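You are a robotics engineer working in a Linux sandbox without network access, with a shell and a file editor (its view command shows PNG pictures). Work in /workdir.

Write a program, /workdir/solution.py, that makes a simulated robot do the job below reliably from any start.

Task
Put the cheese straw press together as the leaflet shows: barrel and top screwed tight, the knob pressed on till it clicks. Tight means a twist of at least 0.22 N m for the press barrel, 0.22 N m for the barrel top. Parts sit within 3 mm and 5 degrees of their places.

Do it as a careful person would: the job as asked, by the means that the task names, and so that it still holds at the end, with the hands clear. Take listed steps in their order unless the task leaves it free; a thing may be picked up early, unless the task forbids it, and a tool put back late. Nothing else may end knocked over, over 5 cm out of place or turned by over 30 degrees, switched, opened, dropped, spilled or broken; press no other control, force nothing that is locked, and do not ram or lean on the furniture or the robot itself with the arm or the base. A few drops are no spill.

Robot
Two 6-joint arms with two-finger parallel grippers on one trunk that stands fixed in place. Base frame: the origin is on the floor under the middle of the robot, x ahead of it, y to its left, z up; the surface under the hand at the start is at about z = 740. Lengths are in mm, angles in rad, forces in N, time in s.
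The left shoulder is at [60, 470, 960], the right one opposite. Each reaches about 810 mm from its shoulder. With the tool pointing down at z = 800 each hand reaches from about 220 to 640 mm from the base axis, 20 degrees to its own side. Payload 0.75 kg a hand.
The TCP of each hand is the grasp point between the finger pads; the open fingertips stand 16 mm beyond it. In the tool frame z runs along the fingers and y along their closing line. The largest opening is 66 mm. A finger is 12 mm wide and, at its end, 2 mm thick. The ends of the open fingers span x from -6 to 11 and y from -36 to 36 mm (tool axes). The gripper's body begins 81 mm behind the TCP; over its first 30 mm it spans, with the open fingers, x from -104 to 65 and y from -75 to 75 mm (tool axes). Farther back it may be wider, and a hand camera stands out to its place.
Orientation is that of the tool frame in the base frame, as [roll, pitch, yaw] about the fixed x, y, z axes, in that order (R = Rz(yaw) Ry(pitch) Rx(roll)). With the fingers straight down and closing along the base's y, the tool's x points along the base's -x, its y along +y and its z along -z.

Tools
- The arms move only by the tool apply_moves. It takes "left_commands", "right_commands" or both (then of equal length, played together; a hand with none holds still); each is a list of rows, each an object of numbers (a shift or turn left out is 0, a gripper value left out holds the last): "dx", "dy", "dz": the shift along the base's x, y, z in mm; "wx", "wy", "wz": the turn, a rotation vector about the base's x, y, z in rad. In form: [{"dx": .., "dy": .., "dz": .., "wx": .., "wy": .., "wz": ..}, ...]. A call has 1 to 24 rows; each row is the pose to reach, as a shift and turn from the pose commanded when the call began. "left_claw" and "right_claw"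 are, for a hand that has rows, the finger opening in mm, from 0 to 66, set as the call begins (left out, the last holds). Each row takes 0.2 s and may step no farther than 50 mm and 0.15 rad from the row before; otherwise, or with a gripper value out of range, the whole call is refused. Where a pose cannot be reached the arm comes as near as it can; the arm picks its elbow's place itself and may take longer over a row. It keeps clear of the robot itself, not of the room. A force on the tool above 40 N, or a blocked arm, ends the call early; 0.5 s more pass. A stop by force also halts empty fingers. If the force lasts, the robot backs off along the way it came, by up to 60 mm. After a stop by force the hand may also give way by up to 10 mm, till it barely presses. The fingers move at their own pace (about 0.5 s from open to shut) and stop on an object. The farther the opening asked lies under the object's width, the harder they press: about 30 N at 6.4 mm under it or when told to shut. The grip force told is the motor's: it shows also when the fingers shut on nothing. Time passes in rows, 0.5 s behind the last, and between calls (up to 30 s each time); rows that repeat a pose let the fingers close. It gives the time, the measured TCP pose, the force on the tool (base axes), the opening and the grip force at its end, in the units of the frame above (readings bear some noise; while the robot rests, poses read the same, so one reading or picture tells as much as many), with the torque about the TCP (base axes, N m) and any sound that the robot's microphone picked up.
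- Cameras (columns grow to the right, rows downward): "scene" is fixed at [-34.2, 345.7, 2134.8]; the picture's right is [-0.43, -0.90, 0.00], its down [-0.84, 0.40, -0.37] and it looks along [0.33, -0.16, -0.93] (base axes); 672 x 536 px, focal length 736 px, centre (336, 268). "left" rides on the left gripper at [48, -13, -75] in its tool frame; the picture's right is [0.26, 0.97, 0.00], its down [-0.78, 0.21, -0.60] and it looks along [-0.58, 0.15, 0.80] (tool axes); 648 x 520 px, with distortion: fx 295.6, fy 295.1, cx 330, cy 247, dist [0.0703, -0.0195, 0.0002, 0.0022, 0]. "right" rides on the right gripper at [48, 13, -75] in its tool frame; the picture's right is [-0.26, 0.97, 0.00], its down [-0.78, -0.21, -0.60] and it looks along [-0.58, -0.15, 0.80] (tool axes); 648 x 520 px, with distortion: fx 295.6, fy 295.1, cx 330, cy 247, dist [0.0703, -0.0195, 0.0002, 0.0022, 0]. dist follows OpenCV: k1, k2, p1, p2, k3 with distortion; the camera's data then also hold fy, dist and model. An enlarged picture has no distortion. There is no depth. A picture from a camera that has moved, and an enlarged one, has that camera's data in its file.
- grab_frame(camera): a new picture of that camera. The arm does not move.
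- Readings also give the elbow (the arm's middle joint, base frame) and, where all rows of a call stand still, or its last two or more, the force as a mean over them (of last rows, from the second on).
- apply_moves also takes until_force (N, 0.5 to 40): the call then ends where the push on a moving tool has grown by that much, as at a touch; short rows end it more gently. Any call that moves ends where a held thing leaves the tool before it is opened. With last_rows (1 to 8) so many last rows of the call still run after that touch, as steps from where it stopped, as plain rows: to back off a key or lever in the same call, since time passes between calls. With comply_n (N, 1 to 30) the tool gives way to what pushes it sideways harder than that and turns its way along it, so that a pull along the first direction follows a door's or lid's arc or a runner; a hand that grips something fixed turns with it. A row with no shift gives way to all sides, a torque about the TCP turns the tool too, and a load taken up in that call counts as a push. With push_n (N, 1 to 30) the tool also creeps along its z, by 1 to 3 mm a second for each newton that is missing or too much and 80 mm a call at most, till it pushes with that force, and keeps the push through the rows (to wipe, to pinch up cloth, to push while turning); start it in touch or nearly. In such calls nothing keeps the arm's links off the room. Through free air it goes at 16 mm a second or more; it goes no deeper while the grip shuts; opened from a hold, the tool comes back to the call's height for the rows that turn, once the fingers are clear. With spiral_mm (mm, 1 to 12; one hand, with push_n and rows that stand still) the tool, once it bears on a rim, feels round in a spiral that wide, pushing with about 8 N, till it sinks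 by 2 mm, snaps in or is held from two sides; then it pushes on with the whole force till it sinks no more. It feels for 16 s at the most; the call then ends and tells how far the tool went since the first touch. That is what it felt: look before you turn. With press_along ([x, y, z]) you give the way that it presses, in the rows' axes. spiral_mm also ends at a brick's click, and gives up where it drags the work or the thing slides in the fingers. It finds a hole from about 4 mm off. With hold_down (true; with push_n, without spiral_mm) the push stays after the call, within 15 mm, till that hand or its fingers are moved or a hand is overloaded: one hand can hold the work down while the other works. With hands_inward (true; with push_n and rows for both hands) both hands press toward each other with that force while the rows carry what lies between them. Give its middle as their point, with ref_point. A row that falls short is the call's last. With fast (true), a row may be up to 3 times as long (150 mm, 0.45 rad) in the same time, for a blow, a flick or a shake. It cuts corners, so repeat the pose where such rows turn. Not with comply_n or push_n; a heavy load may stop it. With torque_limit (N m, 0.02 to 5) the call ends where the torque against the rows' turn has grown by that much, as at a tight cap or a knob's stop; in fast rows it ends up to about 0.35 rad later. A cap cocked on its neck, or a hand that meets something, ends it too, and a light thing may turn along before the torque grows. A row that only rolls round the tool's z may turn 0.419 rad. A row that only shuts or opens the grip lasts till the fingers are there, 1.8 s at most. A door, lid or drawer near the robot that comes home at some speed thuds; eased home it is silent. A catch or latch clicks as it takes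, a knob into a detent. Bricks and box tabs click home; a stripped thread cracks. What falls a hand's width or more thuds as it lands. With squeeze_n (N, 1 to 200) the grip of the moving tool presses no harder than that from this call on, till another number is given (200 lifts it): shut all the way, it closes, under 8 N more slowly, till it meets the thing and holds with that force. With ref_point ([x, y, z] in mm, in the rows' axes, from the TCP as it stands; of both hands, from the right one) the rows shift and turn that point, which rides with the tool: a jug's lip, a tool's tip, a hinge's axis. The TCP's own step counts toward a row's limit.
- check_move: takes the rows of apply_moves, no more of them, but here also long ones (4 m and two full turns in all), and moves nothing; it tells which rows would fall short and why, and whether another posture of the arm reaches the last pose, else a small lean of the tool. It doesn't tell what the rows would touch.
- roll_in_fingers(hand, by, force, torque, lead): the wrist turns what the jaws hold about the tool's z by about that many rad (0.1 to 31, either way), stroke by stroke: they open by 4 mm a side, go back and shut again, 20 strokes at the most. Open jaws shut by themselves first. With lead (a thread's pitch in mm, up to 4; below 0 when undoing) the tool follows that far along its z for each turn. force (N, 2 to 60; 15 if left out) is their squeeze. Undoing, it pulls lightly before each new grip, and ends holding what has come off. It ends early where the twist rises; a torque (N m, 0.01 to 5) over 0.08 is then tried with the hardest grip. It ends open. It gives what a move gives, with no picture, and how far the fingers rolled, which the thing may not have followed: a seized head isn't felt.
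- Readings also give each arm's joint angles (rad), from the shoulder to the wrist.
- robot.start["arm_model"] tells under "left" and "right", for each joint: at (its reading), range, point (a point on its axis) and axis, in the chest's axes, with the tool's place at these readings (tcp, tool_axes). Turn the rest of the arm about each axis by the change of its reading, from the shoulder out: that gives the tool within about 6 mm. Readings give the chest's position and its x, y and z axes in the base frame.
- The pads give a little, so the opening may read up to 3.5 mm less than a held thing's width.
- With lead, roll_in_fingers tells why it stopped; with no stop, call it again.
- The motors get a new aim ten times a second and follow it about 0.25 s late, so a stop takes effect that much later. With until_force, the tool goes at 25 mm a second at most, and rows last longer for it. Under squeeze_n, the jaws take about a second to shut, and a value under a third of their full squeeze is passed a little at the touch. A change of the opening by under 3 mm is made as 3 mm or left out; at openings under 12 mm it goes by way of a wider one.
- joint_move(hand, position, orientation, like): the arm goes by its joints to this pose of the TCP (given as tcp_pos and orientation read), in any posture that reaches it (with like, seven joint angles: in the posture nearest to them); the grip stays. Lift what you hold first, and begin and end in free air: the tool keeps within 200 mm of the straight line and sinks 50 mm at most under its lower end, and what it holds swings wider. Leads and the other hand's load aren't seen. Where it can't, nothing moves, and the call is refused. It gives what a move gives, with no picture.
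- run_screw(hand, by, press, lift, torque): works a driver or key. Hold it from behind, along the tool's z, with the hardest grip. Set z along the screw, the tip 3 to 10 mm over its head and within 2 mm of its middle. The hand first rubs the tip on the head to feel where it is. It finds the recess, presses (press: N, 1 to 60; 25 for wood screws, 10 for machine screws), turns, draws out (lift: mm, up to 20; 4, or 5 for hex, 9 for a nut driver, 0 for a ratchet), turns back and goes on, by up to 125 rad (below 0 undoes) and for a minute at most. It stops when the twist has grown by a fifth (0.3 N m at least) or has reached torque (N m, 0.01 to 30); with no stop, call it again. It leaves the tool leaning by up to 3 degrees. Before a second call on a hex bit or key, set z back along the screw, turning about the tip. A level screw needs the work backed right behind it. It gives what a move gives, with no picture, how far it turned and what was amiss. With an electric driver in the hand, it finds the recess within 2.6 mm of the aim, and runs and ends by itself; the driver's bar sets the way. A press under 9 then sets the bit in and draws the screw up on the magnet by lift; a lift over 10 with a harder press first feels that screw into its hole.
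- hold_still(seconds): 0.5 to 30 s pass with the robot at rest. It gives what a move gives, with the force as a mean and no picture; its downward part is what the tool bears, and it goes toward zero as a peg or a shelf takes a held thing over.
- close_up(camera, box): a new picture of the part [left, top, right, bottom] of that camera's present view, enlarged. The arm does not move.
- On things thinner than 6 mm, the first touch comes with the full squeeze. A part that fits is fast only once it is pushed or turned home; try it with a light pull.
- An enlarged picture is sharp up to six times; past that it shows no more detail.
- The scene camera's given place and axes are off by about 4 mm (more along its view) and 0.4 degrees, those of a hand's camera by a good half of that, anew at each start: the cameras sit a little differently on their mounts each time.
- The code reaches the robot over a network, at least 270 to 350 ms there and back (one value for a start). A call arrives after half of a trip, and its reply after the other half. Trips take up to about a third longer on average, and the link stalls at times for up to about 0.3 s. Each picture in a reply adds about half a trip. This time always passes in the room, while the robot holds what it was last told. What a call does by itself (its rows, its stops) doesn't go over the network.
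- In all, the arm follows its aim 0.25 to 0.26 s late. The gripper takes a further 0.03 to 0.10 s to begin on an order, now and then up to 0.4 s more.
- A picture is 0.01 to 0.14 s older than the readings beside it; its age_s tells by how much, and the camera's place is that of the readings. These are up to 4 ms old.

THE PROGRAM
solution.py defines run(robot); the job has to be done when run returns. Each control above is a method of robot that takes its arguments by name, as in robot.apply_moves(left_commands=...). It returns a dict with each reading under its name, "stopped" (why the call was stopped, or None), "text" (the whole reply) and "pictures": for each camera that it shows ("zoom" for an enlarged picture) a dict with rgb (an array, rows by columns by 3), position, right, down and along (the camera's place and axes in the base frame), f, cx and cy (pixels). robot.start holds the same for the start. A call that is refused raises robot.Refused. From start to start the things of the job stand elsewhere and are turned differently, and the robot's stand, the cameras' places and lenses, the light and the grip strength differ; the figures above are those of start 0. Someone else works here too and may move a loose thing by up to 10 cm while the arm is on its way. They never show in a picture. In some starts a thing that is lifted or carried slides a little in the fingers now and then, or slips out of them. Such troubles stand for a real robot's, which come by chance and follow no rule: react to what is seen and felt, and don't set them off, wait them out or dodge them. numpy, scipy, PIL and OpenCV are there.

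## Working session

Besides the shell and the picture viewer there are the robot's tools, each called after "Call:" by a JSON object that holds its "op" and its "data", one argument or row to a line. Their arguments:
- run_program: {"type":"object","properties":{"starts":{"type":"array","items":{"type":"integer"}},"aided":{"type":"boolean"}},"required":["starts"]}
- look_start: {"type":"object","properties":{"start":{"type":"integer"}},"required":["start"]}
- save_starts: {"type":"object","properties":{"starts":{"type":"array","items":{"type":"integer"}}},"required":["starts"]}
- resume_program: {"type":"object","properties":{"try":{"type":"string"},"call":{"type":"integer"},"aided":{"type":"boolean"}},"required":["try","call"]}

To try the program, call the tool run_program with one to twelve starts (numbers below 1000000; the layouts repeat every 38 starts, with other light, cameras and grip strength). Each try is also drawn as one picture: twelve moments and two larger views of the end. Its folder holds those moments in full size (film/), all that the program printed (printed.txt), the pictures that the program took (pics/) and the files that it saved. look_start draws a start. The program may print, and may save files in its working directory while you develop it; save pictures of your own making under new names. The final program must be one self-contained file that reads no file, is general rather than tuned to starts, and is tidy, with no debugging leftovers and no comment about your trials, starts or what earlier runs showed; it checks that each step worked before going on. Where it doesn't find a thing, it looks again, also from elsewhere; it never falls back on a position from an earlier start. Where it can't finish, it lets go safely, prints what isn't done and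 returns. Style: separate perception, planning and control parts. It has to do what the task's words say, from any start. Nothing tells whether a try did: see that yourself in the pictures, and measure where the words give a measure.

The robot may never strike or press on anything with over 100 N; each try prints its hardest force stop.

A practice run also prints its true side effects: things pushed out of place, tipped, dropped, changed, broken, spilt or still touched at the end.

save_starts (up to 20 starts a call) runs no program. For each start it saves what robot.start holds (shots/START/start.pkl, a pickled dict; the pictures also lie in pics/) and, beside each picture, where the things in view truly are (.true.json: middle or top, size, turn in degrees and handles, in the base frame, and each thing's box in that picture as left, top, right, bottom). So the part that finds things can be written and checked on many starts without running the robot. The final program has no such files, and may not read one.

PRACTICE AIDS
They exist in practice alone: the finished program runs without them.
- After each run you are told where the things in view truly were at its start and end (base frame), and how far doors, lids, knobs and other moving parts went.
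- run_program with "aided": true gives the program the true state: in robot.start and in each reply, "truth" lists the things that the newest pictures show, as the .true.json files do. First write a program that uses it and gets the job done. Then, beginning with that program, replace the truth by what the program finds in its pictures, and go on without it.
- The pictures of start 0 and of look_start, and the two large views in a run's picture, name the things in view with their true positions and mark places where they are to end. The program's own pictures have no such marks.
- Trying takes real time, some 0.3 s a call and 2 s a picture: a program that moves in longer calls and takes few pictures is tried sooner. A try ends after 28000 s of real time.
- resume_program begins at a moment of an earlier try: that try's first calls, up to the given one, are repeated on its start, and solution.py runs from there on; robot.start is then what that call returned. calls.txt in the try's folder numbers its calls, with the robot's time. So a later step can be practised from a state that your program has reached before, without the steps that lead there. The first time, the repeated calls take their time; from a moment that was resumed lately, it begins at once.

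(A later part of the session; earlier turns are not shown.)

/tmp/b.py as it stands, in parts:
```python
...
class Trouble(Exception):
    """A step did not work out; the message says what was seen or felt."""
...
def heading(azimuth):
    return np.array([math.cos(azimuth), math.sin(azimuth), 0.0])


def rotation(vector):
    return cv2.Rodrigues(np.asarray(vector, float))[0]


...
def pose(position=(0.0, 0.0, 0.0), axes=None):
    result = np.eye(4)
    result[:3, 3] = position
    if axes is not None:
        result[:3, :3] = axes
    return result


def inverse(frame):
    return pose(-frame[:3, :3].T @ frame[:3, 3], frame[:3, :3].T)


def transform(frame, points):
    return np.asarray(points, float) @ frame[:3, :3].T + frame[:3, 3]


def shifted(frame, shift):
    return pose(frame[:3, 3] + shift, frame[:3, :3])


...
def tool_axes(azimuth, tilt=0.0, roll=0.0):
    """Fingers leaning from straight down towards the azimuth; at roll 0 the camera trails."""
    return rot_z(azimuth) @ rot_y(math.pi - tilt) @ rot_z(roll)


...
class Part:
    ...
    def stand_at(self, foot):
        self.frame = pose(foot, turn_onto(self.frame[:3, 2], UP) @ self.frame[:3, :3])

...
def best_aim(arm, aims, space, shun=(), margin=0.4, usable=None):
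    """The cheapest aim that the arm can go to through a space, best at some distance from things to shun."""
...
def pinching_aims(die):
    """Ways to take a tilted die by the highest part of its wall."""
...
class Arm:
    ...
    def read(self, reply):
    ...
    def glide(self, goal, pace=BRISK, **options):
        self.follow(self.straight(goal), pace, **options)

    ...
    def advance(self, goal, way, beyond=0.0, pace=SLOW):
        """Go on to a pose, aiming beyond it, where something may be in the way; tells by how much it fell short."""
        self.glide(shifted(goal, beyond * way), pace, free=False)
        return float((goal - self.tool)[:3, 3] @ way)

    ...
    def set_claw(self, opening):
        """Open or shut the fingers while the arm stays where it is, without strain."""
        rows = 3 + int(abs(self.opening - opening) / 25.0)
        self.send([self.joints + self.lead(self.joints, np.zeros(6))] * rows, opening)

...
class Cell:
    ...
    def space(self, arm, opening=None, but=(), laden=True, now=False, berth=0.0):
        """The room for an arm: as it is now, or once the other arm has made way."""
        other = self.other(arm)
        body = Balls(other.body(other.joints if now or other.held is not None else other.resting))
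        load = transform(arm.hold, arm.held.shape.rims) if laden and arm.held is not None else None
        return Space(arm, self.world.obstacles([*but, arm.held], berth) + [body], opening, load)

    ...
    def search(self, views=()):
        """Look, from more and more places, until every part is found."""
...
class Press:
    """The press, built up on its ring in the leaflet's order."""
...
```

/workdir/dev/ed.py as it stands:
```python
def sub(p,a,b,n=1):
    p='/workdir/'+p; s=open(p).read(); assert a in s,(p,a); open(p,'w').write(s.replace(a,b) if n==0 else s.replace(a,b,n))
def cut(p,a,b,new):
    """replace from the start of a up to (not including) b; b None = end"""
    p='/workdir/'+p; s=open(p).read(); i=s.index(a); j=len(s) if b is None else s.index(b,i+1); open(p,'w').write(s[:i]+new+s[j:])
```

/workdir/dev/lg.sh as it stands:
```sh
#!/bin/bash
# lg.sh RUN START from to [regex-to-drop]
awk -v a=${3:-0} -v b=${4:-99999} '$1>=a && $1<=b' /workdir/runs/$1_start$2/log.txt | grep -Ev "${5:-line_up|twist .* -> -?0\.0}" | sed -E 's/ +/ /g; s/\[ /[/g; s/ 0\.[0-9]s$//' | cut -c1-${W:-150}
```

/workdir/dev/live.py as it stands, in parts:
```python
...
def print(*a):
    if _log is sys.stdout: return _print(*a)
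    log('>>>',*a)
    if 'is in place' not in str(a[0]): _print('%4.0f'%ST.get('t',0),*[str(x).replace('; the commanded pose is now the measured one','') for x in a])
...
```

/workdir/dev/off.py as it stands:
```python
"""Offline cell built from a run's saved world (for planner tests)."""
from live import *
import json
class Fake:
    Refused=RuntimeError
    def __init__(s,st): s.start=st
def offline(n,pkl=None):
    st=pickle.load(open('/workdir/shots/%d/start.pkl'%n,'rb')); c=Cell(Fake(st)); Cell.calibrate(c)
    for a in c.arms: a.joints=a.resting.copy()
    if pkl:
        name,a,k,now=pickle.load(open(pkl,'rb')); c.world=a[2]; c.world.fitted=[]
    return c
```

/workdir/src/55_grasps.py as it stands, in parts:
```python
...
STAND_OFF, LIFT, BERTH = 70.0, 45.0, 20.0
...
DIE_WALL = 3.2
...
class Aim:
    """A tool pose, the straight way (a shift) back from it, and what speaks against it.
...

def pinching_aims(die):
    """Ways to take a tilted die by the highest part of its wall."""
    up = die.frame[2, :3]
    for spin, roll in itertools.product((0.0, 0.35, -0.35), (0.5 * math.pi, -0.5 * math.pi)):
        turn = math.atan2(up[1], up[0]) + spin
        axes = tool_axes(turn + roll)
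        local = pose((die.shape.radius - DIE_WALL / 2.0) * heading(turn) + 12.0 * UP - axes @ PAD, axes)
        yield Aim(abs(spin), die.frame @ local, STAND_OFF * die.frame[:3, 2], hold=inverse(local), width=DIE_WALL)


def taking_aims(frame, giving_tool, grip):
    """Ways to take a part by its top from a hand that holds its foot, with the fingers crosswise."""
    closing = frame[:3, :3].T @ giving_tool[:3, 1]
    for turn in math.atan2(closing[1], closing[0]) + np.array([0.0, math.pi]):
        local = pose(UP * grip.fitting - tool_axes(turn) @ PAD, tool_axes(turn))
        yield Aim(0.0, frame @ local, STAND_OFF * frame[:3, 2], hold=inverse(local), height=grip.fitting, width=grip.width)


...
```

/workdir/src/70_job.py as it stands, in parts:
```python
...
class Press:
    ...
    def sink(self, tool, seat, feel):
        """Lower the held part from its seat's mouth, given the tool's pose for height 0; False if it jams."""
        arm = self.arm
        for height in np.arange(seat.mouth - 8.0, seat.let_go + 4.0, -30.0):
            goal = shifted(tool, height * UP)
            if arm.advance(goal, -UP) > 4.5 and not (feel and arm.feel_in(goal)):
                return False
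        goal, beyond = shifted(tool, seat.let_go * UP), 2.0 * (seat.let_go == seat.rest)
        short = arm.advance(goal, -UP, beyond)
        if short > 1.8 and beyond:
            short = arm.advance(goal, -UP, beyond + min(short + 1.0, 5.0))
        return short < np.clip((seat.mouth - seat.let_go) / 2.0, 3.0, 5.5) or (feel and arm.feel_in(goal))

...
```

```bash
cd /workdir && ls shots | tr '\n' ' '; cat > dev/cock5.py <<'E'
from off import *
import live
c=offline(0,glob.glob('/workdir/runs/048_start89/fits/*refit_die*')[0])
for p in c.world.parts.values(): p.frame=None
die,ring=c.world.parts['die'],c.world.parts['ring']
for site in ([437,168,739],[330,110,739],[480,190,739],[290,180,739],[400,100,739],[420,260,739]):
    ring.stand_at(np.array(site,float)); row=''
    for turn in np.arange(16)*math.pi/8:
        die.frame=pose(ring.at(28.0), rotation(0.55 * heading(turn))) @ pose(-6.0 * UP)
        s=''
        for arm in c.arms:
            plan=best_aim(arm,pinching_aims(die),c.space(arm,19.0,[die,ring]))
            s+='-' if plan is None else arm.hand[0]
        row+=s+' '
    live._print(site,row)
E
python dev/cock5.py
```

```text
0 1 10 11 12 13 14 15 16 17 18 19 2 3 38 39 4 43 5 6 7 8 9 Traceback (most recent call last):
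  File "/workdir/dev/cock5.py", line 7, in <module>
    ring.stand_at(np.array(site,float)); row=''
    ~~~~~~~~~~~~~^^^^^^^^^^^^^^^^^^^^^^
  File "/workdir/src/20_shapes.py", line 213, in stand_at
    self.frame = pose(foot, turn_onto(self.frame[:3, 2], UP) @ self.frame[:3, :3])
                                      ~~~~~~~~~~^^^^^^^
TypeError: 'NoneType' object is not subscriptable
```

```bash
cd /workdir && sed -i 's/ring.stand_at(np.array(site,float))/ring.frame=pose(np.array(site,float))/' dev/cock5.py && python dev/cock5.py
```

```text
[437, 168, 739] -- -- -- -- -- -- -- -- -- -- -- -- -- -- -- -- 
[330, 110, 739] -- -- -- -- -- -- -- -- -- -- -- -- -- -- -- -- 
[480, 190, 739] -- -- -- -- -- -- -- -- -- -- -- -- -- -- -- -- 
[290, 180, 739] -- -- -- -- -- -- -- -- -- -- -- -- -- -- -- -- 
[400, 100, 739] -- -- -- -- -- -- -- -- -- -- -- -- -- -- -- -- 
[420, 260, 739] -- -- -- -- -- -- -- -- -- -- -- -- -- -- -- -- 
```

```bash
cd /workdir && sed -n 1,36p src/50_routes.py; sed -n 52,176p src/50_routes.py; sed -n '/^class World/,$p' src/20_shapes.py
```

```text
# ======================================================================================
# Planning: clearance, routes and places to look from
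# ======================================================================================

SIGHT = unit([-0.3, 0.0, 0.95])
WRIST_GAP, STRAIGHT_WRIST = 0.3, 0.2


class Space:
    """The room that one arm, with what it holds, has among given obstacles."""

    def __init__(self, arm, obstacles, opening=None, load=None):
        self.kin, self.obstacles = arm.kin, obstacles
        self.balls = hand_balls(arm.hand, arm.opening if opening is None else opening)
        if load is not None:
            self.balls = np.vstack([self.balls, np.c_[load, np.zeros(len(load))]])

    def gaps(self, path, obstacles=None):
        """The gap to each obstacle and to the arm itself, for each set of joints on a path."""
        upper, fore, hand = map(np.array, zip(*(arm_balls(self.kin, q, self.balls) for q in path)))
        balls = np.concatenate([upper[:, 3:], fore, hand], axis=1)
        gaps = [(obstacle.distance(balls[..., :3]) - balls[..., 3]).min(axis=1) for obstacle in obstacles or self.obstacles]
        own = np.linalg.norm(hand[:, :, None, :3] - upper[:, None, :, :3], axis=-1)
        return np.array(gaps + [(own - hand[:, :, None, 3] - upper[:, None, :, 3]).min(axis=(1, 2))])

    def clearance(self, path, obstacles=None):
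        return self.gaps(path, obstacles).min(axis=0)

    def is_free(self, path, margins):
        """Whether a path keeps its margins, which may be less only on the way from and to its ends."""
        tips = np.array([self.kin.forward(q)[:3, 3] for q in path])
        gaps = self.clearance(path)
        ramps = [gaps[end] - 1.5 + 0.2 * np.linalg.norm(tips - tips[end], axis=1) for end in (0, -1)]
        return bool(np.all(gaps >= np.minimum(margins, np.minimum(*ramps))))


def straight_path(kin, begin, goal):
    """Joints along the straight way from given joints to a pose; None where the arm cannot follow it."""
    first = kin.forward(begin)
    step = difference(first, goal)
    count = int(max(norm(step[:3]) / 10.0, norm(step[3:]) / 0.06)) + 1
    path = [begin]
    for k in range(count):
        joints = kin.solve(blend(first, goal, (k + 1) / count), path[-1])
        if (joints is None or kin.room(joints).min() < 0.0 or np.abs(joints - path[-1]).max() > 0.3
                or abs(joints[4]) < min(0.7 * STRAIGHT_WRIST, abs(begin[4]))):
            return None
        path.append(joints)
    return path[1:]


def joint_path(begin, end):
    """Even steps between two sets of joints; the wrist does not roll while it is nearly straight."""
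    count = int(np.max(np.abs(end - begin) / [0.04, 0.04, 0.05, 0.1, 0.08, 0.15])) + 1
    path = np.linspace(begin, end, count + 1)[1:]
    bent = np.abs(path[:, 4]) > WRIST_GAP - 0.05
    if bent.any():
        path[:, [3, 5]] = begin[[3, 5]] + np.outer(np.cumsum(bent) / bent.sum(), (end - begin)[[3, 5]])
    return list(path)


def raised(kin, joints, rise):
    """A path that goes up by so much, drawing in towards the shoulder where the reach asks for it."""
    if rise == 0.0:
        return []
    tool = kin.forward(joints)
    inward = unit((kin.shoulder - tool[:3, 3]) * [1.0, 1.0, 0.0])
    for share in (0.0, 0.3, 0.7):
        path = straight_path(kin, joints, shifted(tool, rise * (UP + share * inward)))
        if path is not None and path[-1][2] > min(0.35, joints[2]) and min(abs(q[4]) for q in path) > STRAIGHT_WRIST:
            return path
    return None


def plan_way_out(space, joints, way, length):
    """A straight path out from among things: along a way if that is free, else steeper or shorter."""
    tool, least = space.kin.forward(joints), np.minimum(space.gaps([joints]), 4.0) - 2.0
    paths = [straight_path(space.kin, joints, shifted(tool, share * length * unit(way + lift * UP)))
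             for share in (1.0, 0.7, 0.4, 0.2) for lift in (0.0, 0.6, 2.0, 20.0)]
    paths = [path for path in paths if path is not None and path[-1][2] > min(0.3, joints[2] - 0.05)]
    return max(paths, key=lambda path: min(0.0, (space.gaps(path) - least).min()), default=[joints])


def plan_route(space, begin, end):
    """A free path between two sets of joints: the lowest one that goes up, across and down."""
    kin = space.kin
    rises = sorted(itertools.product((0.0, 40.0, 90.0, 160.0, 240.0), repeat=2), key=sum)
    ups = {rise: raised(kin, begin, rise) for rise, _ in rises}
    downs = {rise: raised(kin, end, rise) for rise, _ in rises}
    detours = np.random.default_rng(0).normal(size=(8, 6)) * [0.3, 0.25, 0.25, 0.0, 0.0, 0.0] + [0, -0.45, 0.15, 0, 0, 0]
    for margin, end_margin in ((28.0, 28.0), (14.0, 14.0), (14.0, 6.0)):
        for detour in (None, *detours):
            for first, last in rises if detour is None else rises[::6]:
                if ups[first] is None or downs[last] is None:
                    continue
                head, tail = [begin] + ups[first], downs[last][::-1] + [end]
                stops = [head[-1], tail[0]]
                if detour is not None:
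                    stops.insert(1, np.clip((head[-1] + tail[0]) / 2.0 + detour, kin.low + 0.4, kin.high - 0.4))
                    stops[1][4] = math.copysign(max(abs(stops[1][4]), WRIST_GAP), stops[1][4])
                across = [q for a, b in zip(stops, stops[1:]) for q in joint_path(a, b)]
                margins = np.repeat([end_margin, margin, end_margin], [len(head), len(across), len(tail) - 1])
                if space.is_free(head + across + tail[1:], margins):
                    return head[1:] + across + tail[1:]
    return None


def bearing(kin, point):
    return math.atan2(point[1] - kin.shoulder[1], point[0] - kin.shoulder[0])


def aimed_tool(kin, axes, target, distance):
    """The tool pose with these axes whose camera has the target in the part of its view that is free."""
    return pose(target - axes @ (SIGHT * distance + kin.mount[:3, 3]), axes)


def vantages(space, near, target, distance, tilts=(0.0, 0.25, 0.5, 0.75, -0.25), swings=(0.0, 0.5, -0.5, 1.0, -1.0)):
    """Free joints from which the hand's camera sees a target, the plainest first."""
    for swing, tilt in sorted(itertools.product(swings, tilts), key=lambda pair: abs(pair[0]) + abs(pair[1] - tilts[0])):
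        axes = tool_axes(bearing(space.kin, target) + swing, tilt)
        for joints in postures(space.kin, aimed_tool(space.kin, axes, target, distance), near):
            if space.clearance([joints])[0] > 22.0:
                yield joints


def leaflet_stations(space, sheet, count, seed):
    """Joints, as unlike each other as can be, from which the hand's camera sees the leaflet."""
    random = np.random.default_rng(seed)
    choices = []
    for _ in range(6000):
        target = transform(sheet, [random.uniform(-90.0, 90.0), random.uniform(110.0, 190.0), 0.0])
        axes = tool_axes(random.uniform(-1.3, 1.7), random.uniform(0.2, 1.5), random.uniform(-math.pi, math.pi))
        if (axes @ SIGHT) @ sheet[:3, 2] > -0.55:
            continue
        joints = space.kin.solve(aimed_tool(space.kin, axes, target, random.uniform(280.0, 540.0)))
        if (joints is not None and space.kin.room(joints).min() > 0.3 and joints[4] > 0.4 and abs(joints[3]) < 1.5
                and space.clearance([joints])[0] > 40.0):
            choices.append(joints)
            if len(choices) == 70:
                break
    if len(choices) < count:
        raise Trouble("there is no room to look at the leaflet")
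    spots = np.array(choices) * [2.5, 2.0, 2.0, 1.2, 1.5, 0.6]
    chosen = [0]
    while len(chosen) < count:
        chosen.append(int(cdist(spots, spots[chosen]).min(axis=1).argmax()))
    return sorted((choices[k] for k in chosen), key=lambda joints: joints[5] - joints[3])


def resting_joints(arm, obstacles, eye):
    """A folded posture off the table in which the arm hides least of it from the scene camera."""
    x, y, z = np.meshgrid(np.arange(280.0, 830.0, 60.0), np.arange(-350.0, 700.0, 60.0), (TABLE_Z, TABLE_Z + 150.0))
    watched = np.stack([x, y, z], axis=-1)[(z == TABLE_Z) | ((x > 680.0) & (y > -50.0) & (y < 520.0))]
    space = Space(arm, obstacles, 66.0)
    choices = [np.array([waist, lift, bend, 0.0, 1.55, 0.0]) for waist in (-0.9, -0.45, 0.0, 0.45)
               for lift, bend in ((-0.45, 1.95), (-0.6, 2.25))]
    choices = [joints for joints, gap in zip(choices, space.clearance(choices)) if gap > 25.0]
    return min(choices, key=lambda joints: 4.0 * joints[0] + np.sum(
        Balls(np.vstack(arm_balls(arm.kin, joints, space.balls))).hides(watched, eye)))


class World:
    """What is known of the table and the things on it; what is not known yet counts as filled."""

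    def __init__(self):
        self.parts = {name: Part(shape) for name, shape in SHAPES.items()}
        self.fitted, self.boards = [], []
        self.leaflet = Block.between([660.0, -200.0, 0.0], [2e3, 2e3, 1010.0])
        self.table_low, self.table_high = np.array([190.0, -600.0]), np.array([1000.0, 660.0])

    def obstacles(self, but=(), berth=0.0):
        """All that is in the way, with a berth round the parts that are on the press."""
        floor = Block.between([-2e3, -2e3, 0.0], [2e3, 2e3, TABLE_Z])
        wall = Block.between([-2e3, self.table_high[1] + 5.0, 0.0], [2e3, 3e3, 3e3])
        things = [Berth(part, berth * (part in self.fitted)) if part.frame is not None else
                  Block.between([190.0, -2e3, 0.0], [2e3, 2e3, TABLE_Z + 15.0 + part.shape.height])
                  for part in self.parts.values() if part not in but]
        return [floor, wall, PLATFORM, POLE, self.leaflet] + self.boards + things

    def on_table(self, points, margin=0.0):
        return np.all((points[..., :2] > self.table_low + margin) & (points[..., :2] < self.table_high - margin), axis=-1)

    def board_gap(self, points):
        """How far points lie from the nearest board, seen from above; below zero on it."""
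        return np.min([np.full(np.shape(points)[:-1], 1e3)] + [
            box_distance((np.abs(transform(inverse(board.frame), points)) - board.half)[..., :2])
            for board in self.boards], axis=0)

    def is_sunk(self, part):
        """Whether a part would have to lie inside a board."""
        rims = part.rims
        return bool(np.any((self.board_gap(rims) < -9.0) & (rims[:, 2] < TABLE_Z + BOARD_SIZE[2] - 6.0)))

    def floors(self, point, length):
        """The heights, of the table or a board, on which a thing of this length may rest near a point."""
        gap = self.board_gap(point)
        return [TABLE_Z] * bool(gap > -length) + [TABLE_Z + BOARD_SIZE[2]] * bool(gap < 12.0)
```

```bash
cd /workdir && sed -i 's/p.frame=None/p.frame=pose([600.,-500,739])/' dev/cock5.py && python dev/cock5.py
```

```text
[437, 168, 739] l- l- -- -- l- l- l- l- l- l- -- -- l- l- l- l- 
[330, 110, 739] lr lr l- l- l- l- l- l- l- -- -- l- lr lr lr lr 
[480, 190, 739] l- -- -- -- -- l- l- l- l- l- -- -- l- l- l- l- 
[290, 180, 739] lr l- l- l- l- l- l- l- l- -- -- l- l- l- l- lr 
[400, 100, 739] lr -- -- -- l- l- l- l- l- l- -- l- l- lr lr lr 
[420, 260, 739] l- l- l- l- l- l- l- l- l- l- -- -- l- l- l- l- 
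```

```bash
cd /workdir && python - <<'E'
import sys; sys.path.insert(0,'dev')
from ed import *
cut('src/55_grasps.py','def pinching_aims(','def taking_aims(','''def pinching_aims(die):
    """Ways to take a tilted die by the highest part of its wall, the fingers leaning a little from its axis."""
    highest = math.atan2(die.frame[2, 1], die.frame[2, 0])
    for spin, lean, skew, side in itertools.product((0.0, 0.4, -0.4), (0.0, 0.4, -0.4), (0.0, 0.25, -0.25), (1.0, -1.0)):
        axes = tool_axes(highest + spin + side * math.pi / 2.0, lean) @ rotation([skew, 0.0, 0.0])
        pad = (die.shape.radius - DIE_WALL / 2.0) * heading(highest + spin) + (12.0 + 3.0 * abs(lean)) * UP
        tool = die.frame @ pose(pad - axes @ PAD, axes)
        yield Aim(2.0 * abs(spin) + 3.0 * abs(lean) + 8.0 * abs(skew), tool, -STAND_OFF * tool[:3, 2],
                  hold=inverse(tool) @ die.frame, width=DIE_WALL)


''')
sub('src/70_job.py','np.clip((seat.mouth - seat.let_go) / 2.0, 3.0, 5.5)','np.clip((seat.mouth - seat.let_go) / 2.0, 3.8, 5.5)')
E
python dev/cock5.py
```

```text
[437, 168, 739] l- l- l- l- l- l- l- l- l- l- l- l- l- l- l- l- 
[330, 110, 739] lr lr lr lr lr l- l- l- l- l- lr lr lr lr lr lr 
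[480, 190, 739] l- l- l- l- l- l- l- l- l- l- l- l- l- l- l- l- 
[290, 180, 739] lr lr lr lr l- l- l- l- l- l- l- l- lr lr lr lr 
[400, 100, 739] lr lr lr lr l- l- l- l- l- l- lr lr lr lr lr lr 
[420, 260, 739] l- l- l- l- l- l- l- l- l- l- l- l- l- l- l- l- 
```

```bash
cd /workdir && for f in runs/0[2-4]*/log.txt; do if grep -q "left the tool\|slipped out" $f; then echo -n "$(echo $f | cut -d/ -f2): "; python - "$f" <<'E'
import sys,re
L=open(sys.argv[1]).read().split('\n'); n=0; out=[]
for i,l in enumerate(L):
    if 'grip ' in l and 'True' in l: n+=1; g=i
    if '>>>' in l and ('left the tool' in l or 'slipped out' in l):
        z=[x for x in L[g:i+1] if '!!' in x]
        m=re.findall(r'\[([-0-9., ]+)\]',z[-1]) if z else []
        k=int(re.search(r'#(\d+)',l).group(1))-int(re.search(r'#(\d+)',L[g]).group(1))
        out.append('%s grip%d +%d %s'%(re.search(r'with the (\w+)',l).group(1),n,k,[x.split(',')[2] for x in m][:2]))
print(out)
E
fi; done; ls -d runs/0[2-4]* | wc -l
```

```text
027_start6: ['top grip12 +2 []']
029_start13: ["ring grip1 +1 [' 806.6', ' 1078.8']", "ring grip2 +3 [' 805.0', ' 1079.7']"]
029_start7: ["yoke grip10 +2 [' 874.7', ' 1079.2']"]
030_start16: ["yoke grip13 +1 [' 813.3', ' 1079.5']", "collar grip21 +3 [' 1016.7', ' 899.4']"]
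030_start19: ["barrel grip2 +1 [' 888.1', ' 1082.0']"]
031_start10: ["top grip13 +2 [' 915.4', ' 1077.3']", "collar grip20 +2 [' 954.8', ' 1077.1']"]
031_start39: ["yoke grip10 +3 [' 795.8', ' 1080.8']"]
031_start41: ["die grip2 +1 [' 805.3', ' 1077.8']"]
031_start42: ["die grip2 +5 [' 808.7', ' 1016.6']"]
039_start50: ["yoke grip10 +2 [' 1074.4', ' 1019.8']"]
039_start52: ["barrel grip3 +1 [' 892.2', ' 1080.1']", "knob grip20 +5 [' 781.2', ' 1080.3']"]
040_start39: ["ring grip1 +3 [' 818.2', ' 1079.0']"]
042_start86: ["die grip1 +1 [' 800.6', ' 1079.4']", "top grip13 +1 [' 1016.1', ' 812.6']"]
047_start79: ["top grip13 +1 [' 816.7', ' 1020.1']"]
047_start87: ["die grip2 +1 [' 813.1', ' 1080.3']", "barrel grip6 +2 [' 898.7', ' 1080.9']", "top grip21 +1 [' 808.5', ' 1077.4']"]
048_start88: ["yoke grip14 +1 [' 803.2', ' 1083.8']"]
048_start93: ["barrel grip3 +1 [' 903.9', ' 1079.4']"]
118
```

```bash
cd /workdir && cat > solution.py <<'E'
import sys; sys.path.insert(0,'/workdir/dev')
from live import *
import live
N=int(os.getcwd().split('start')[-1])
if N in (115,116):
    _sink=Press.sink
    def sink(s,tool,seat,feel):
        if s.arm.held.name=='die' and not ST.get('cocked'):
            ST['cocked']=1; arm=s.arm
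            t=shifted(tool,(seat.let_go+7)*UP); p=transform(t,PAD)
            t=pose(p,rotation(t[:3,1]*0.55))@shifted(t,-p)
            arm.glide(shifted(t,12*UP)); arm.advance(t,-UP); return True
        return _sink(s,tool,seat,feel)
    Press.sink=sink
    _sr=Press.steady_ring
    def steady_ring(s,plan):
        if not ST.get('dropped'):
            ST['dropped']=1; s.arm.set_claw(66.0); s.arm.set_claw(0.0) if False else None
            s.arm.glide(shifted(s.arm.tool,20*UP)); s.arm.set_claw(0.0)
            raise Trouble('forced drop')
        return _sr(s,plan)
    Press.steady_ring=steady_ring
E
```

```text
(no output)
```

Call:
{"op": "run_program", "data": {
  "starts": [20,21,22,23,24,25,26,27,115,116],
  "aided": true
}}

```text
start 20: the program ran to its end; ended at 1349 s after 625 calls; force stops 0; side effects: none; picture: runs/049_start20/film.png
truly, at the start (base frame, mm): press foot ring middle [462.0, 151.0, 758.0], turned -108.0 degrees; star die middle [361.0, 96.0, 746.0], turned -100.0 degrees; plunger middle [491.0, -161.0, 832.0], turned 63.0 degrees; finger yoke middle [484.0, 549.0, 755.0], turned 80.0 degrees; stop collar middle [406.0, -32.0, 759.0], turned 166.0 degrees; press barrel middle [411.0, 364.0, 805.0], turned -57.0 degrees; palm knob middle [357.0, -158.0, 765.0], turned 95.0 degrees; maple board middle [435.0, -142.0, 745.0], turned -98.0 degrees
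truly, at the end (base frame, mm): press foot ring middle [442.0, 161.0, 758.0], turned 169.0 degrees; finger yoke middle [442.0, 161.0, 858.0], turned -37.0 degrees; stop collar middle [442.0, 161.0, 889.0], turned 164.0 degrees; press barrel middle [442.0, 161.0, 820.0], turned -169.0 degrees; barrel top middle [442.0, 161.0, 871.0], turned -33.0 degrees; palm knob middle [442.0, 161.0, 923.0], turned 157.0 degrees; maple board middle [458.0, 480.0, 745.0], turned -89.0 degrees
 595 The barrel is tight at 0.36 N m.
 726 Trouble with the yoke: the fingers shut to 0 mm on the yoke.
1126 The top is tight at 0.35 N m.
1344 The press is put together.
1349 cpu 44 calls 625 MB 236

start 21: the program ran to its end; ended at 1146 s after 539 calls; force stops 0; side effects: none; picture: runs/049_start21/film.png
truly, at the start (base frame, mm): press foot ring middle [439.0, 216.0, 758.0], turned -94.0 degrees; star die middle [527.0, 545.0, 756.0], turned 52.0 degrees; plunger middle [300.0, 133.0, 822.0], turned -10.0 degrees; finger yoke middle [347.0, 349.0, 745.0], turned -141.0 degrees; stop collar middle [356.0, 207.0, 749.0], turned 134.0 degrees; press barrel middle [556.0, 647.0, 805.0], turned -155.0 degrees; barrel top middle [463.0, 57.0, 758.0], turned -83.0 degrees; palm knob middle [492.0, -124.0, 765.0], turned -170.0 degrees; maple board middle [426.0, -63.0, 745.0], turned -95.0 degrees; maple board middle [408.0, 565.0, 745.0], turned -90.0 degrees
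truly, at the end (base frame, mm): press foot ring middle [408.0, 167.0, 758.0], turned -164.0 degrees; plunger middle [408.0, 167.0, 837.0], turned -2.0 degrees; finger yoke middle [408.0, 167.0, 858.0], turned 156.0 degrees; stop collar middle [408.0, 167.0, 889.0], turned 136.0 degrees; press barrel middle [408.0, 167.0, 820.0], turned 75.0 degrees; barrel top middle [408.0, 167.0, 871.0], turned -89.0 degrees; palm knob middle [408.0, 167.0, 923.0], turned -128.0 degrees; maple board middle [408.0, 565.0, 745.0], turned -90.0 degrees
 576 The barrel is tight at 0.35 N m.
 950 The top is tight at 0.36 N m.
1141 The press is put together.
1146 cpu 46 calls 539 MB 244

start 22: the program ran to its end; ended at 1378 s after 634 calls; force stops 1, the hardest at 40 N; side effects: none; picture: runs/049_start22/film.png
truly, at the start (base frame, mm): press foot ring middle [447.0, 68.0, 758.0], turned -74.0 degrees; star die middle [599.0, 287.0, 754.0], turned 163.0 degrees; plunger middle [526.0, 78.0, 753.0], turned 177.0 degrees; finger yoke middle [573.0, 432.0, 755.0], turned -58.0 degrees; stop collar middle [553.0, 61.0, 749.0], turned 177.0 degrees; press barrel middle [430.0, 210.0, 795.0], turned 73.0 degrees; barrel top middle [503.0, -258.0, 758.0], turned 28.0 degrees; palm knob middle [322.0, -207.0, 765.0], turned -104.0 degrees; maple board middle [421.0, -169.0, 745.0], turned -85.0 degrees; maple board middle [449.0, 397.0, 745.0], turned -93.0 degrees
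truly, at the end (base frame, mm): press foot ring middle [383.0, 82.0, 758.0], turned -129.0 degrees; star die middle [382.0, 82.0, 759.0], turned -85.0 degrees; plunger middle [383.0, 82.0, 837.0], turned 3.0 degrees; finger yoke middle [383.0, 82.0, 858.0], turned -28.0 degrees; stop collar middle [383.0, 82.0, 889.0], turned 91.0 degrees; press barrel middle [383.0, 82.0, 820.0], turned -1.0 degrees; barrel top middle [383.0, 82.0, 871.0], turned 16.0 degrees; palm knob middle [383.0, 82.0, 923.0], turned 94.0 degrees; maple board middle [449.0, 397.0, 745.0], turned -93.0 degrees
 262 Trouble with the die: the die has shifted too far in the fingers.
 665 The barrel is tight at 0.47 N m.
 702 Trouble with the plunger: the left hand was stopped: stopped in row 2 (left hand): the force on the tool passed its limit at 40 N (the readings are from after the stop).
1175 The top is tight at 0.42 N m.
1371 The press is put together.
1377 cpu 56 calls 634 MB 239

start 23: the program ran to its end; ended at 1188 s after 551 calls; force stops 0; side effects: none; picture: runs/049_start23/film.png
truly, at the start (base frame, mm): press foot ring middle [484.0, 196.0, 758.0], turned -65.0 degrees; star die middle [413.0, 106.0, 746.0], turned 118.0 degrees; plunger middle [517.0, 106.0, 822.0], turned 125.0 degrees; finger yoke middle [575.0, 350.0, 751.0], turned 148.0 degrees; stop collar middle [275.0, -127.0, 759.0], turned 53.0 degrees; press barrel middle [561.0, 567.0, 805.0], turned -64.0 degrees; barrel top middle [301.0, 12.0, 758.0], turned -165.0 degrees; palm knob middle [549.0, -104.0, 765.0], turned -104.0 degrees; maple board middle [419.0, -88.0, 745.0], turned -85.0 degrees; maple board middle [457.0, 517.0, 745.0], turned -98.0 degrees
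truly, at the end (base frame, mm): press foot ring middle [353.0, 208.0, 758.0], turned -140.0 degrees; star die middle [353.0, 208.0, 759.0], turned 56.0 degrees; plunger middle [353.0, 208.0, 837.0], turned 123.0 degrees; finger yoke middle [353.0, 208.0, 858.0], turned 154.0 degrees; stop collar middle [353.0, 208.0, 889.0], turned 52.0 degrees; press barrel middle [353.0, 208.0, 820.0], turned 170.0 degrees; barrel top middle [353.0, 208.0, 871.0], turned -170.0 degrees; palm knob middle [353.0, 208.0, 923.0], turned -71.0 degrees; maple board middle [457.0, 517.0, 745.0], turned -98.0 degrees
 606 The barrel is tight at 0.36 N m.
 997 The top is tight at 0.43 N m.
1183 The press is put together.
1188 cpu 44 calls 551 MB 246

start 24: the program ran to its end; ended at 1326 s after 614 calls; force stops 0; side effects: none; picture: runs/049_start24/film.png
truly, at the start (base frame, mm): press foot ring middle [430.0, 123.0, 758.0], turned -94.0 degrees; star die middle [342.0, 152.0, 746.0], turned -39.0 degrees; plunger middle [457.0, -16.0, 822.0], turned 114.0 degrees; finger yoke middle [432.0, 544.0, 755.0], turned -154.0 degrees; stop collar middle [297.0, 12.0, 749.0], turned -101.0 degrees; press barrel middle [534.0, 375.0, 805.0], turned 47.0 degrees; barrel top middle [513.0, 89.0, 748.0], turned -176.0 degrees; palm knob middle [480.0, -226.0, 765.0], turned -72.0 degrees; maple board middle [385.0, -161.0, 745.0], turned -96.0 degrees; maple board middle [407.0, 415.0, 745.0], turned -80.0 degrees
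truly, at the end (base frame, mm): press foot ring middle [422.0, 137.0, 758.0], turned -165.0 degrees; star die middle [422.0, 137.0, 759.0], turned -120.0 degrees; plunger middle [422.0, 137.0, 837.0], turned 123.0 degrees; finger yoke middle [421.0, 138.0, 858.0], turned 136.0 degrees; stop collar middle [422.0, 138.0, 889.0], turned -154.0 degrees; press barrel middle [422.0, 137.0, 820.0], turned -63.0 degrees; barrel top middle [422.0, 137.0, 871.0], turned -131.0 degrees; palm knob middle [422.0, 137.0, 923.0], turned 8.0 degrees; maple board middle [407.0, 415.0, 745.0], turned -80.0 degrees
 571 The barrel is tight at 0.44 N m.
 670 Trouble with the plunger: the plunger does not sit right.
 698 Trouble with the plunger: there is no free way for the left arm.
1168 The top is tight at 0.39 N m.
1321 The press is put together.
1326 cpu 63 calls 614 MB 239

start 25: the program ran to its end; ended at 1254 s after 589 calls; force stops 0; side effects: none; picture: runs/049_start25/film.png
truly, at the start (base frame, mm): press foot ring middle [425.0, 190.0, 758.0], turned -116.0 degrees; star die middle [459.0, 648.0, 756.0], turned 31.0 degrees; plunger middle [535.0, 165.0, 822.0], turned -121.0 degrees; finger yoke middle [321.0, 548.0, 755.0], turned -44.0 degrees; stop collar middle [319.0, -90.0, 759.0], turned -140.0 degrees; press barrel middle [551.0, 361.0, 766.0], turned 11.0 degrees; barrel top middle [567.0, -162.0, 756.0], turned 76.0 degrees; palm knob middle [562.0, 71.0, 755.0], turned 133.0 degrees; maple board middle [411.0, -73.0, 745.0], turned -78.0 degrees
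truly, at the end (base frame, mm): press foot ring middle [404.0, 186.0, 758.0], turned 142.0 degrees; plunger middle [404.0, 186.0, 837.0], turned -126.0 degrees; finger yoke middle [403.0, 186.0, 858.0], turned -38.0 degrees; stop collar middle [404.0, 186.0, 889.0], turned 21.0 degrees; press barrel middle [404.0, 186.0, 820.0], turned -63.0 degrees; barrel top middle [404.0, 186.0, 871.0], turned -57.0 degrees; palm knob middle [404.0, 186.0, 923.0], turned 118.0 degrees; maple board middle [432.0, 524.0, 745.0], turned -74.0 degrees
 616 The barrel is tight at 0.38 N m.
 658 Trouble with the plunger: the plunger has shifted too far in the fingers.
1081 The top is tight at 0.38 N m.
1248 The press is put together.
1253 cpu 48 calls 589 MB 239

start 26: the program ran to its end; ended at 1295 s after 595 calls; force stops 0; side effects: none; picture: runs/049_start26/film.png
truly, at the start (base frame, mm): press foot ring middle [422.0, 217.0, 758.0], turned -65.0 degrees; star die middle [538.0, 324.0, 746.0], turned 47.0 degrees; plunger middle [507.0, 20.0, 832.0], turned -96.0 degrees; finger yoke middle [324.0, 461.0, 755.0], turned -70.0 degrees; stop collar middle [324.0, 126.0, 749.0], turned 71.0 degrees; press barrel middle [656.0, 581.0, 766.0], turned 95.0 degrees; barrel top middle [352.0, 307.0, 748.0], turned 77.0 degrees; palm knob middle [534.0, -80.0, 755.0], turned 104.0 degrees; maple board middle [369.0, -61.0, 745.0], turned -85.0 degrees; maple board middle [436.0, 569.0, 745.0], turned -88.0 degrees
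truly, at the end (base frame, mm): press foot ring middle [396.0, 183.0, 758.0], turned -136.0 degrees; star die middle [396.0, 183.0, 759.0], turned -46.0 degrees; plunger middle [396.0, 182.0, 837.0], turned -92.0 degrees; finger yoke middle [396.0, 183.0, 858.0], turned -17.0 degrees; stop collar middle [396.0, 182.0, 889.0], turned 130.0 degrees; press barrel middle [396.0, 183.0, 820.0], turned 88.0 degrees; barrel top middle [396.0, 183.0, 871.0], turned -13.0 degrees; palm knob middle [396.0, 182.0, 923.0], turned -148.0 degrees; maple board middle [436.0, 569.0, 745.0], turned -88.0 degrees
 702 The barrel is tight at 0.46 N m.
1118 The top is tight at 0.40 N m.
1289 The press is put together.
1295 cpu 48 calls 595 MB 240

start 27: the program ran to its end; ended at 1289 s after 589 calls; force stops 0; side effects: none; picture: runs/049_start27/film.png
truly, at the start (base frame, mm): press foot ring middle [476.0, 117.0, 758.0], turned -83.0 degrees; star die middle [489.0, 502.0, 756.0], turned -90.0 degrees; plunger middle [381.0, 40.0, 822.0], turned 44.0 degrees; finger yoke middle [357.0, 484.0, 755.0], turned -81.0 degrees; stop collar middle [417.0, -283.0, 759.0], turned -139.0 degrees; press barrel middle [439.0, 214.0, 795.0], turned 176.0 degrees; barrel top middle [568.0, -174.0, 758.0], turned -42.0 degrees; palm knob middle [312.0, 137.0, 755.0], turned -167.0 degrees; maple board middle [473.0, -157.0, 745.0], turned -85.0 degrees
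truly, at the end (base frame, mm): press foot ring middle [383.0, 197.0, 758.0], turned -167.0 degrees; star die middle [383.0, 197.0, 759.0], turned 142.0 degrees; plunger middle [383.0, 197.0, 837.0], turned 58.0 degrees; finger yoke middle [384.0, 197.0, 858.0], turned -17.0 degrees; stop collar middle [383.0, 197.0, 889.0], turned -88.0 degrees; press barrel middle [383.0, 197.0, 820.0], turned 78.0 degrees; barrel top middle [383.0, 197.0, 871.0], turned 18.0 degrees; palm knob middle [383.0, 197.0, 923.0], turned -110.0 degrees; maple board middle [480.0, 427.0, 745.0], turned -80.0 degrees
 673 The barrel is tight at 0.34 N m.
1128 The top is tight at 0.40 N m.
1284 The press is put together.
1289 cpu 42 calls 589 MB 239

start 115: the program ran to its end; ended at 807 s after 390 calls; force stops 0; side effects: press foot on the floor; press die on the floor; press barrel on the floor; picture: runs/049_start115/film.png
truly, at the start (base frame, mm): press foot ring middle [491.0, 119.0, 758.0], turned -80.0 degrees; star die middle [445.0, 43.0, 746.0], turned -83.0 degrees; plunger middle [619.0, -193.0, 822.0], turned -167.0 degrees; finger yoke middle [334.0, 137.0, 745.0], turned -160.0 degrees; stop collar middle [306.0, -229.0, 759.0], turned -71.0 degrees; press barrel middle [570.0, 495.0, 805.0], turned 132.0 degrees; barrel top middle [370.0, -117.0, 758.0], turned 59.0 degrees; palm knob middle [586.0, 48.0, 755.0], turned 43.0 degrees; maple board middle [441.0, -162.0, 745.0], turned -85.0 degrees
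truly, at the end (base frame, mm): star die middle [55.0, 287.0, 30.0], turned -122.0 degrees; plunger middle [619.0, -193.0, 822.0], turned -167.0 degrees; finger yoke middle [334.0, 137.0, 745.0], turned -160.0 degrees; stop collar middle [306.0, -229.0, 759.0], turned -71.0 degrees; press barrel middle [105.0, 252.0, 28.0], turned -126.0 degrees; barrel top middle [370.0, -117.0, 758.0], turned 59.0 degrees; palm knob middle [586.0, 48.0, 755.0], turned 43.0 degrees; maple board middle [470.0, 467.0, 745.0], turned -85.0 degrees
 263 Trouble with the die: the left hand was stopped: stopped in row 5 (left hand): the held thing left the tool.
 325 Trouble with the die: the die lay cocked in the ring.
 680 Trouble with the barrel: the barrel has slipped out of the fingers.
 705 Trouble with the barrel: the press is not to be seen where it stood.
 724 Trouble with the barrel: the press is not to be seen where it stood.
 742 Trouble with the barrel: the press is not to be seen where it stood.
 760 Trouble with the barrel: the press is not to be seen where it stood.
 779 Trouble with the barrel: the press is not to be seen where it stood.
 798 Trouble with the barrel: the press is not to be seen where it stood.
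 798 Stopping: the barrel could not be put on.  Not done: barrel, plunger, yoke, top, collar, knob.
 807 cpu 36 calls 390 MB 241

start 116: the program ran to its end; ended at 735 s after 357 calls; force stops 0; side effects: none; picture: runs/049_start116/film.png
truly, at the start (base frame, mm): press foot ring middle [534.0, 206.0, 758.0], turned -104.0 degrees; star die middle [377.0, 172.0, 746.0], turned -8.0 degrees; plunger middle [541.0, -223.0, 832.0], turned -149.0 degrees; finger yoke middle [376.0, 312.0, 745.0], turned 147.0 degrees; stop collar middle [311.0, -107.0, 759.0], turned 122.0 degrees; press barrel middle [609.0, 396.0, 805.0], turned 44.0 degrees; barrel top middle [593.0, 94.0, 748.0], turned 69.0 degrees; palm knob middle [369.0, 18.0, 765.0], turned -80.0 degrees; maple board middle [458.0, -104.0, 745.0], turned -93.0 degrees
truly, at the end (base frame, mm): press foot ring middle [388.0, 192.0, 769.0], turned -97.0 degrees; star die middle [387.0, 192.0, 769.0], turned -104.0 degrees; plunger middle [541.0, -223.0, 832.0], turned -149.0 degrees; finger yoke middle [376.0, 312.0, 745.0], turned 147.0 degrees; stop collar middle [311.0, -107.0, 759.0], turned 122.0 degrees; press barrel middle [327.0, 205.0, 768.0], turned -103.0 degrees; barrel top middle [593.0, 94.0, 748.0], turned 69.0 degrees; palm knob middle [369.0, 18.0, 765.0], turned -80.0 degrees; maple board middle [509.0, 448.0, 745.0], turned -106.0 degrees
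 275 Trouble with the die: the left hand cannot go straight on from here.
 612 Trouble with the barrel: the barrel has slipped out of the fingers.
 636 Trouble with the barrel: the press is not to be seen where it stood.
 654 Trouble with the barrel: the press is not to be seen where it stood.
 672 Trouble with the barrel: the press is not to be seen where it stood.
 690 Trouble with the barrel: the press is not to be seen where it stood.
 708 Trouble with the barrel: the press is not to be seen where it stood.
 726 Trouble with the barrel: the press is not to be seen where it stood.
 726 Stopping: the barrel could not be put on.  Not done: barrel, plunger, yoke, top, collar, knob.
 735 cpu 45 calls 357 MB 241
```

```bash
cd /workdir; W=190 dev/lg.sh 049 115 655 706; W=190 dev/lg.sh 049 116 590 640; for r in 030_start19 039_start52 047_start87 048_start93; do echo $r; grep -A12 "Trouble with the barrel.*left the tool" runs/$r/log.txt | grep "barrel" | head -4 | cut -c1-170; done; cat dev/ringmap.py; sed -n 222,262p src/20_shapes.py
```

```text
 667 #311 grip left True 47.6 48.2 N 32.9
 674 #315 !! ['heard: thud, thud'] [281.2, 243.0, 949.5] [209.9, -652.6, 1080.4]
 680 #318 >>> Trouble with the barrel: the barrel has slipped out of the fingers.
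 680 #318 recover
 695 #325 fit_upright ring 0.02/0.01 [282.7 243.6 739.2] err [228.7 -44.4 728.2] tilt 0.0/91
 695 #325 fit_upright barrel 0.04/0.04 [290.4 236.5 764.4] err [185.4 -15.5 791.4] tilt 0.0/91
 695 #325 fit_upright barrel 0.03/0.03 [289.4 240.4 773.2] err [184.4 -11.6 800.2] tilt 0.0/91
 698 #327 fit_upright ring 0.34/0.17 [329.9 150.3 738.6] err [275.9 -137.7 727.6] tilt 0.0/91
 698 #327 fit_upright barrel 0.07/0.07 [209.2 120.2 764.2] err [104.1 -131.7 791.2] tilt 0.1/91
 698 #327 fit_upright barrel 0.09/0.09 [209.8 124.1 773.2] err [104.7 -127.8 800.2] tilt 0.2/91
 701 #329 fit_upright ring 0.04/0.02 [260.7 203.9 739.2] err [206.7 -84.1 728.2] tilt 0.0/91
 701 #329 fit_upright barrel 0.09/0.09 [260.5 207. 764.3] err [155.4 -45. 791.3] tilt 0.0/91
 701 #329 fit_upright barrel 0.10/0.10 [300.9 197.4 772. ] err [195.9 -54.7 799. ] tilt 0.1/91
 705 #331 fit_upright ring 0.38/0.19 [330.3 149.5 738.5] err [276.4 -138.5 727.5] tilt 0.0/91
 705 #331 fit_upright barrel 0.24/0.24 [301. 185.4 763.9] err [196. -66.6 790.9] tilt 0.1/91
 705 #331 fit_upright barrel 0.20/0.20 [298.5 188.4 772.8] err [193.5 -63.6 799.8] tilt 0.0/91
 705 #331 >>> Trouble with the barrel: the press is not to be seen where it stood.
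 705 #331 recover
 595 #276 grip left True 47.2 48.2 N 26.7
 612 #285 >>> Trouble with the barrel: the barrel has slipped out of the fingers.
 612 #285 recover
 626 #292 fit_upright ring 0.04/0.02 [446.7 175.6 739. ] err [58.7 -16.4 -12. ] tilt 0.0/91
 626 #292 fit_upright barrel 0.06/0.06 [433.1 184. 764. ] err [106.1 -21. 51. ] tilt 0.0/91
 626 #292 fit_upright barrel 0.06/0.06 [433.1 185.6 773.1] err [106.1 -19.4 60.1] tilt 0.0/91
 629 #294 fit_upright ring 0.12/0.09 [401.1 210.9 739. ] err [13.1 18.9 -12. ] tilt 0.0/91
 629 #294 fit_upright barrel 0.20/0.12 [532.6 134.4 763.9] err [205.6 -70.6 50.9] tilt 0.0/91
 629 #294 fit_upright barrel 0.19/0.12 [528.3 137.5 772.4] err [201.3 -67.5 59.4] tilt 0.0/91
 632 #296 fit_upright ring 0.17/0.12 [396.2 208.7 739.1] err [8.2 16.7 -11.9] tilt 0.0/91
 632 #296 fit_upright barrel 0.10/0.10 [395.9 209.8 763.9] err [69.1 4.9 50.9] tilt 0.2/91
 632 #296 fit_upright barrel 0.11/0.11 [399.2 208.6 772.8] err [72.2 3.6 59.8] tilt 0.0/91
 636 #298 fit_upright ring 0.22/0.18 [571.9 107.4 738.9] err [183.9 -84.6 -12.1] tilt 0.0/91
 636 #298 fit_upright barrel 0.14/0.14 [332.8 229.1 763.8] err [5.8 24.1 50.8] tilt 0.1/91
 636 #298 fit_upright barrel 0.10/0.10 [330.9 231.8 772.9] err [3.9 26.9 59.9] tilt 0.1/91
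 636 #298 >>> Trouble with the barrel: the press is not to be seen where it stood.
 636 #298 recover
030_start19
 114 #54 >>> Trouble with the barrel: the left hand was stopped: stopped in row 6 (left hand): the held thing left the tool; the commanded pose is now the measured one.
 124 #60 fit_upright barrel 0.13/0.13 [416.5 169.6 764.1] err [-157.6  -99.4   24.1] tilt 0.1/0 0.0s
 124 #60 fit_upright barrel 0.13/0.13 [415.4 169.1 773.1] err [-158.6  -99.9   33.1] tilt 0.0/0 0.0s
 124 #60 fit_on_axis barrel 0.20/0.20 [417.4 159.5 774.5] err [-157.2 -108.6   34.5] tilt 1.2/0 0.0s
039_start52
 298 #126 >>> Trouble with the barrel: the left hand was stopped: stopped in row 5 (left hand): the held thing left the tool; the commanded pose is now the measured one.
 307 #132 fit_upright barrel 0.13/0.13 [361.  192.1 764.4] err [   3.8 -126.9   24.4] tilt 0.2/0 0.0s
 307 #132 fit_upright barrel 0.16/0.16 [359.8 193.3 773.6] err [   2.7 -125.7   33.6] tilt 0.1/0 0.0s
 307 #132 fit_on_axis barrel 0.20/0.20 [362.1 191.3 778.2] err [   4.6 -127.5   38.2] tilt 0.6/0 0.1s
047_start87
 250 #125 >>> Trouble with the barrel: the left hand was stopped: stopped in row 9 (left hand): the held thing left the tool; the commanded pose is now the measured one.
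 260 #131 fit_upright barrel 0.12/0.12 [408.1 103.3 764.2] err [-241.  -237.7   53.2] tilt 0.1/88 0.0s
 260 #131 fit_upright barrel 0.16/0.16 [406.4  97.4 773.3] err [-242.8 -243.5   62.3] tilt 0.2/88 0.0s
 260 #131 fit_on_axis barrel 0.20/0.20 [409.7  93.9 773.5] err [-240.1 -246.2   62.4] tilt 1.3/88 0.1s
048_start93
 309 #127 >>> Trouble with the barrel: the left hand was stopped: stopped in row 6 (left hand): the held thing left the tool; the commanded pose is now the measured one.
 321 #133 fit_upright barrel 0.15/0.15 [334.3 224.3 764. ] err [-127.9 -512.6   14. ] tilt 0.2/0 0.0s
 321 #133 fit_upright barrel 0.16/0.16 [332.8 225.2 773.1] err [-129.4 -511.8   23.1] tilt 0.2/0 0.0s
 321 #133 fit_on_axis barrel 0.21/0.21 [336.1 223.7 776. ] err [-126.3 -512.6   26. ] tilt 0.8/0 0.1s
from off import *
import live
live.log=lambda *a:None
def ring_aims(kin,site,tilts,h=28.):
    for swing,tilt in itertools.product(np.linspace(-0.9,0.9,13),tilts):
        axes=tool_axes(bearing(kin,site)+swing,tilt)
        yield Aim(abs(swing)+abs(tilt-tilts[0]),pose(site+h*UP-axes@(PAD+[0,0,2.]),axes),-STAND_OFF*axes[:,2],height=h)
def build(c,p,site,names):
    p.fitted.clear()
    for n,q in p.parts.items():
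        q.frame=pose([2000.,0,0])
        if n in names:
            q.frame=pose(site+SEATS[n].home*UP,rot_z(bearing(c.right.kin,site)+math.pi/2)); p.fitted.append(q)
for n in map(int,sys.argv[1:]):
    c=offline(n); p=Press(c); live._print(n,c.right.kin.shoulder,np.degrees(c.right.kin.offset))
    for ang in (45,60,75):
      for tilt in (1.5,1.12,1.08,1.04):
        row=[]
        for r in range(600,801,10):
            site=c.right.kin.shoulder*[1,1,0]+r*heading(math.radians(ang))+TABLE_Z*UP
            build(c,p,site,('ring','die','barrel'))
            pl=p.plan_holder(site) if tilt==1.5 else best_aim(c.right,ring_aims(c.right.kin,site,(tilt,)),c.space(c.right,66.),margin=2.0)
            row.append('  . ' if pl is None else '%4.1f'%(math.atan2(pl.tool[1,2],pl.tool[0,2])-bearing(c.right.kin,site)))
        live._print(ang,'%4.2f'%tilt,''.join(row))

FINGERTIP = 16.0
PAD = np.array([2.5, 0.0, 9.0])
FINGER_BALLS = np.array([(x, y, z, radius) for xs, y, z, radius in (
    ((-1, 3, 7), 1, 15, 1.2), ((-3.5, 2, 7.5), 3.5, 8, 2.5), ((-5.5, 1, 8), 6, 0, 4), ((-8, 8.5), 9, -10, 6),
    ((-11, 9), 12.5, -22, 8.5), ((-15, 0, 13), 15.5, -36, 10.5), ((-17, 0, 16), 17.5, -50, 12),
    ((-11, 11), 18, -66, 12)) for x in xs], float)
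FINGER_HULL = np.array([(x, y, z) for xs, ys, z in (((-3, 9), (-0.7, 3), 17), ((-30, 29), (4.5, 28), -45))
                        for x in xs for y in ys], float)
BODY_BALLS = np.array([(x, y, z, radius) for xs, ys, z, radius in (
    ((-9, 9), (-63, -42, -21, 0, 21, 42, 63), -89, 14), ((-27, 22), (-38, -13, 13, 38), -101, 15), ((0,), (-46, 46), -104, 18),
    ((-97, -73), (-10, 10), -108, 18), ((-97, -73), (0,), -124, 23), ((-48, -18, 14), (0,), -118, 25),
    ((0,), (0,), -150, 42), ((0,), (0,), -195, 45)) for x in xs for y in ys], float)


def hand_balls(hand, opening):
    """Balls (x, y, z, radius) in the tool frame that fill the fingers, the gripper and its camera."""
    finger = FINGER_BALLS + [0.0, opening / 2.0, 0.0, 0.0]
    camera = [50.0, -13.0 if hand == "left" else 13.0, -84.0, 20.0]
    return np.vstack([finger, finger * [1, -1, 1, 1], BODY_BALLS, camera])


def moved_balls(frame, balls):
    return np.c_[transform(frame, balls[:, :3]), balls[:, 3]]


def arm_balls(kin, joints, balls):
    """The balls of the base and upper arm, those of the forearm, and the hand's, in the base frame."""
    _, elbow, wrist, tool = kin.chain(joints)
    upper = [(*(kin.shoulder - 70.0 * UP), 85.0)] + [(*(kin.shoulder + (elbow - kin.shoulder) * share), 48.0)
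                                                     for share in (0.0, 0.25, 0.5, 0.75, 1.0)]
    fore = [(*(elbow + (wrist - elbow) * share), 40.0) for share in (0.2, 0.4, 0.6, 0.8)]
    return np.array(upper), np.array(fore), moved_balls(tool, balls)


class Balls:
    """An obstacle made of balls."""

    def __init__(self, balls):
        self.balls = balls
```

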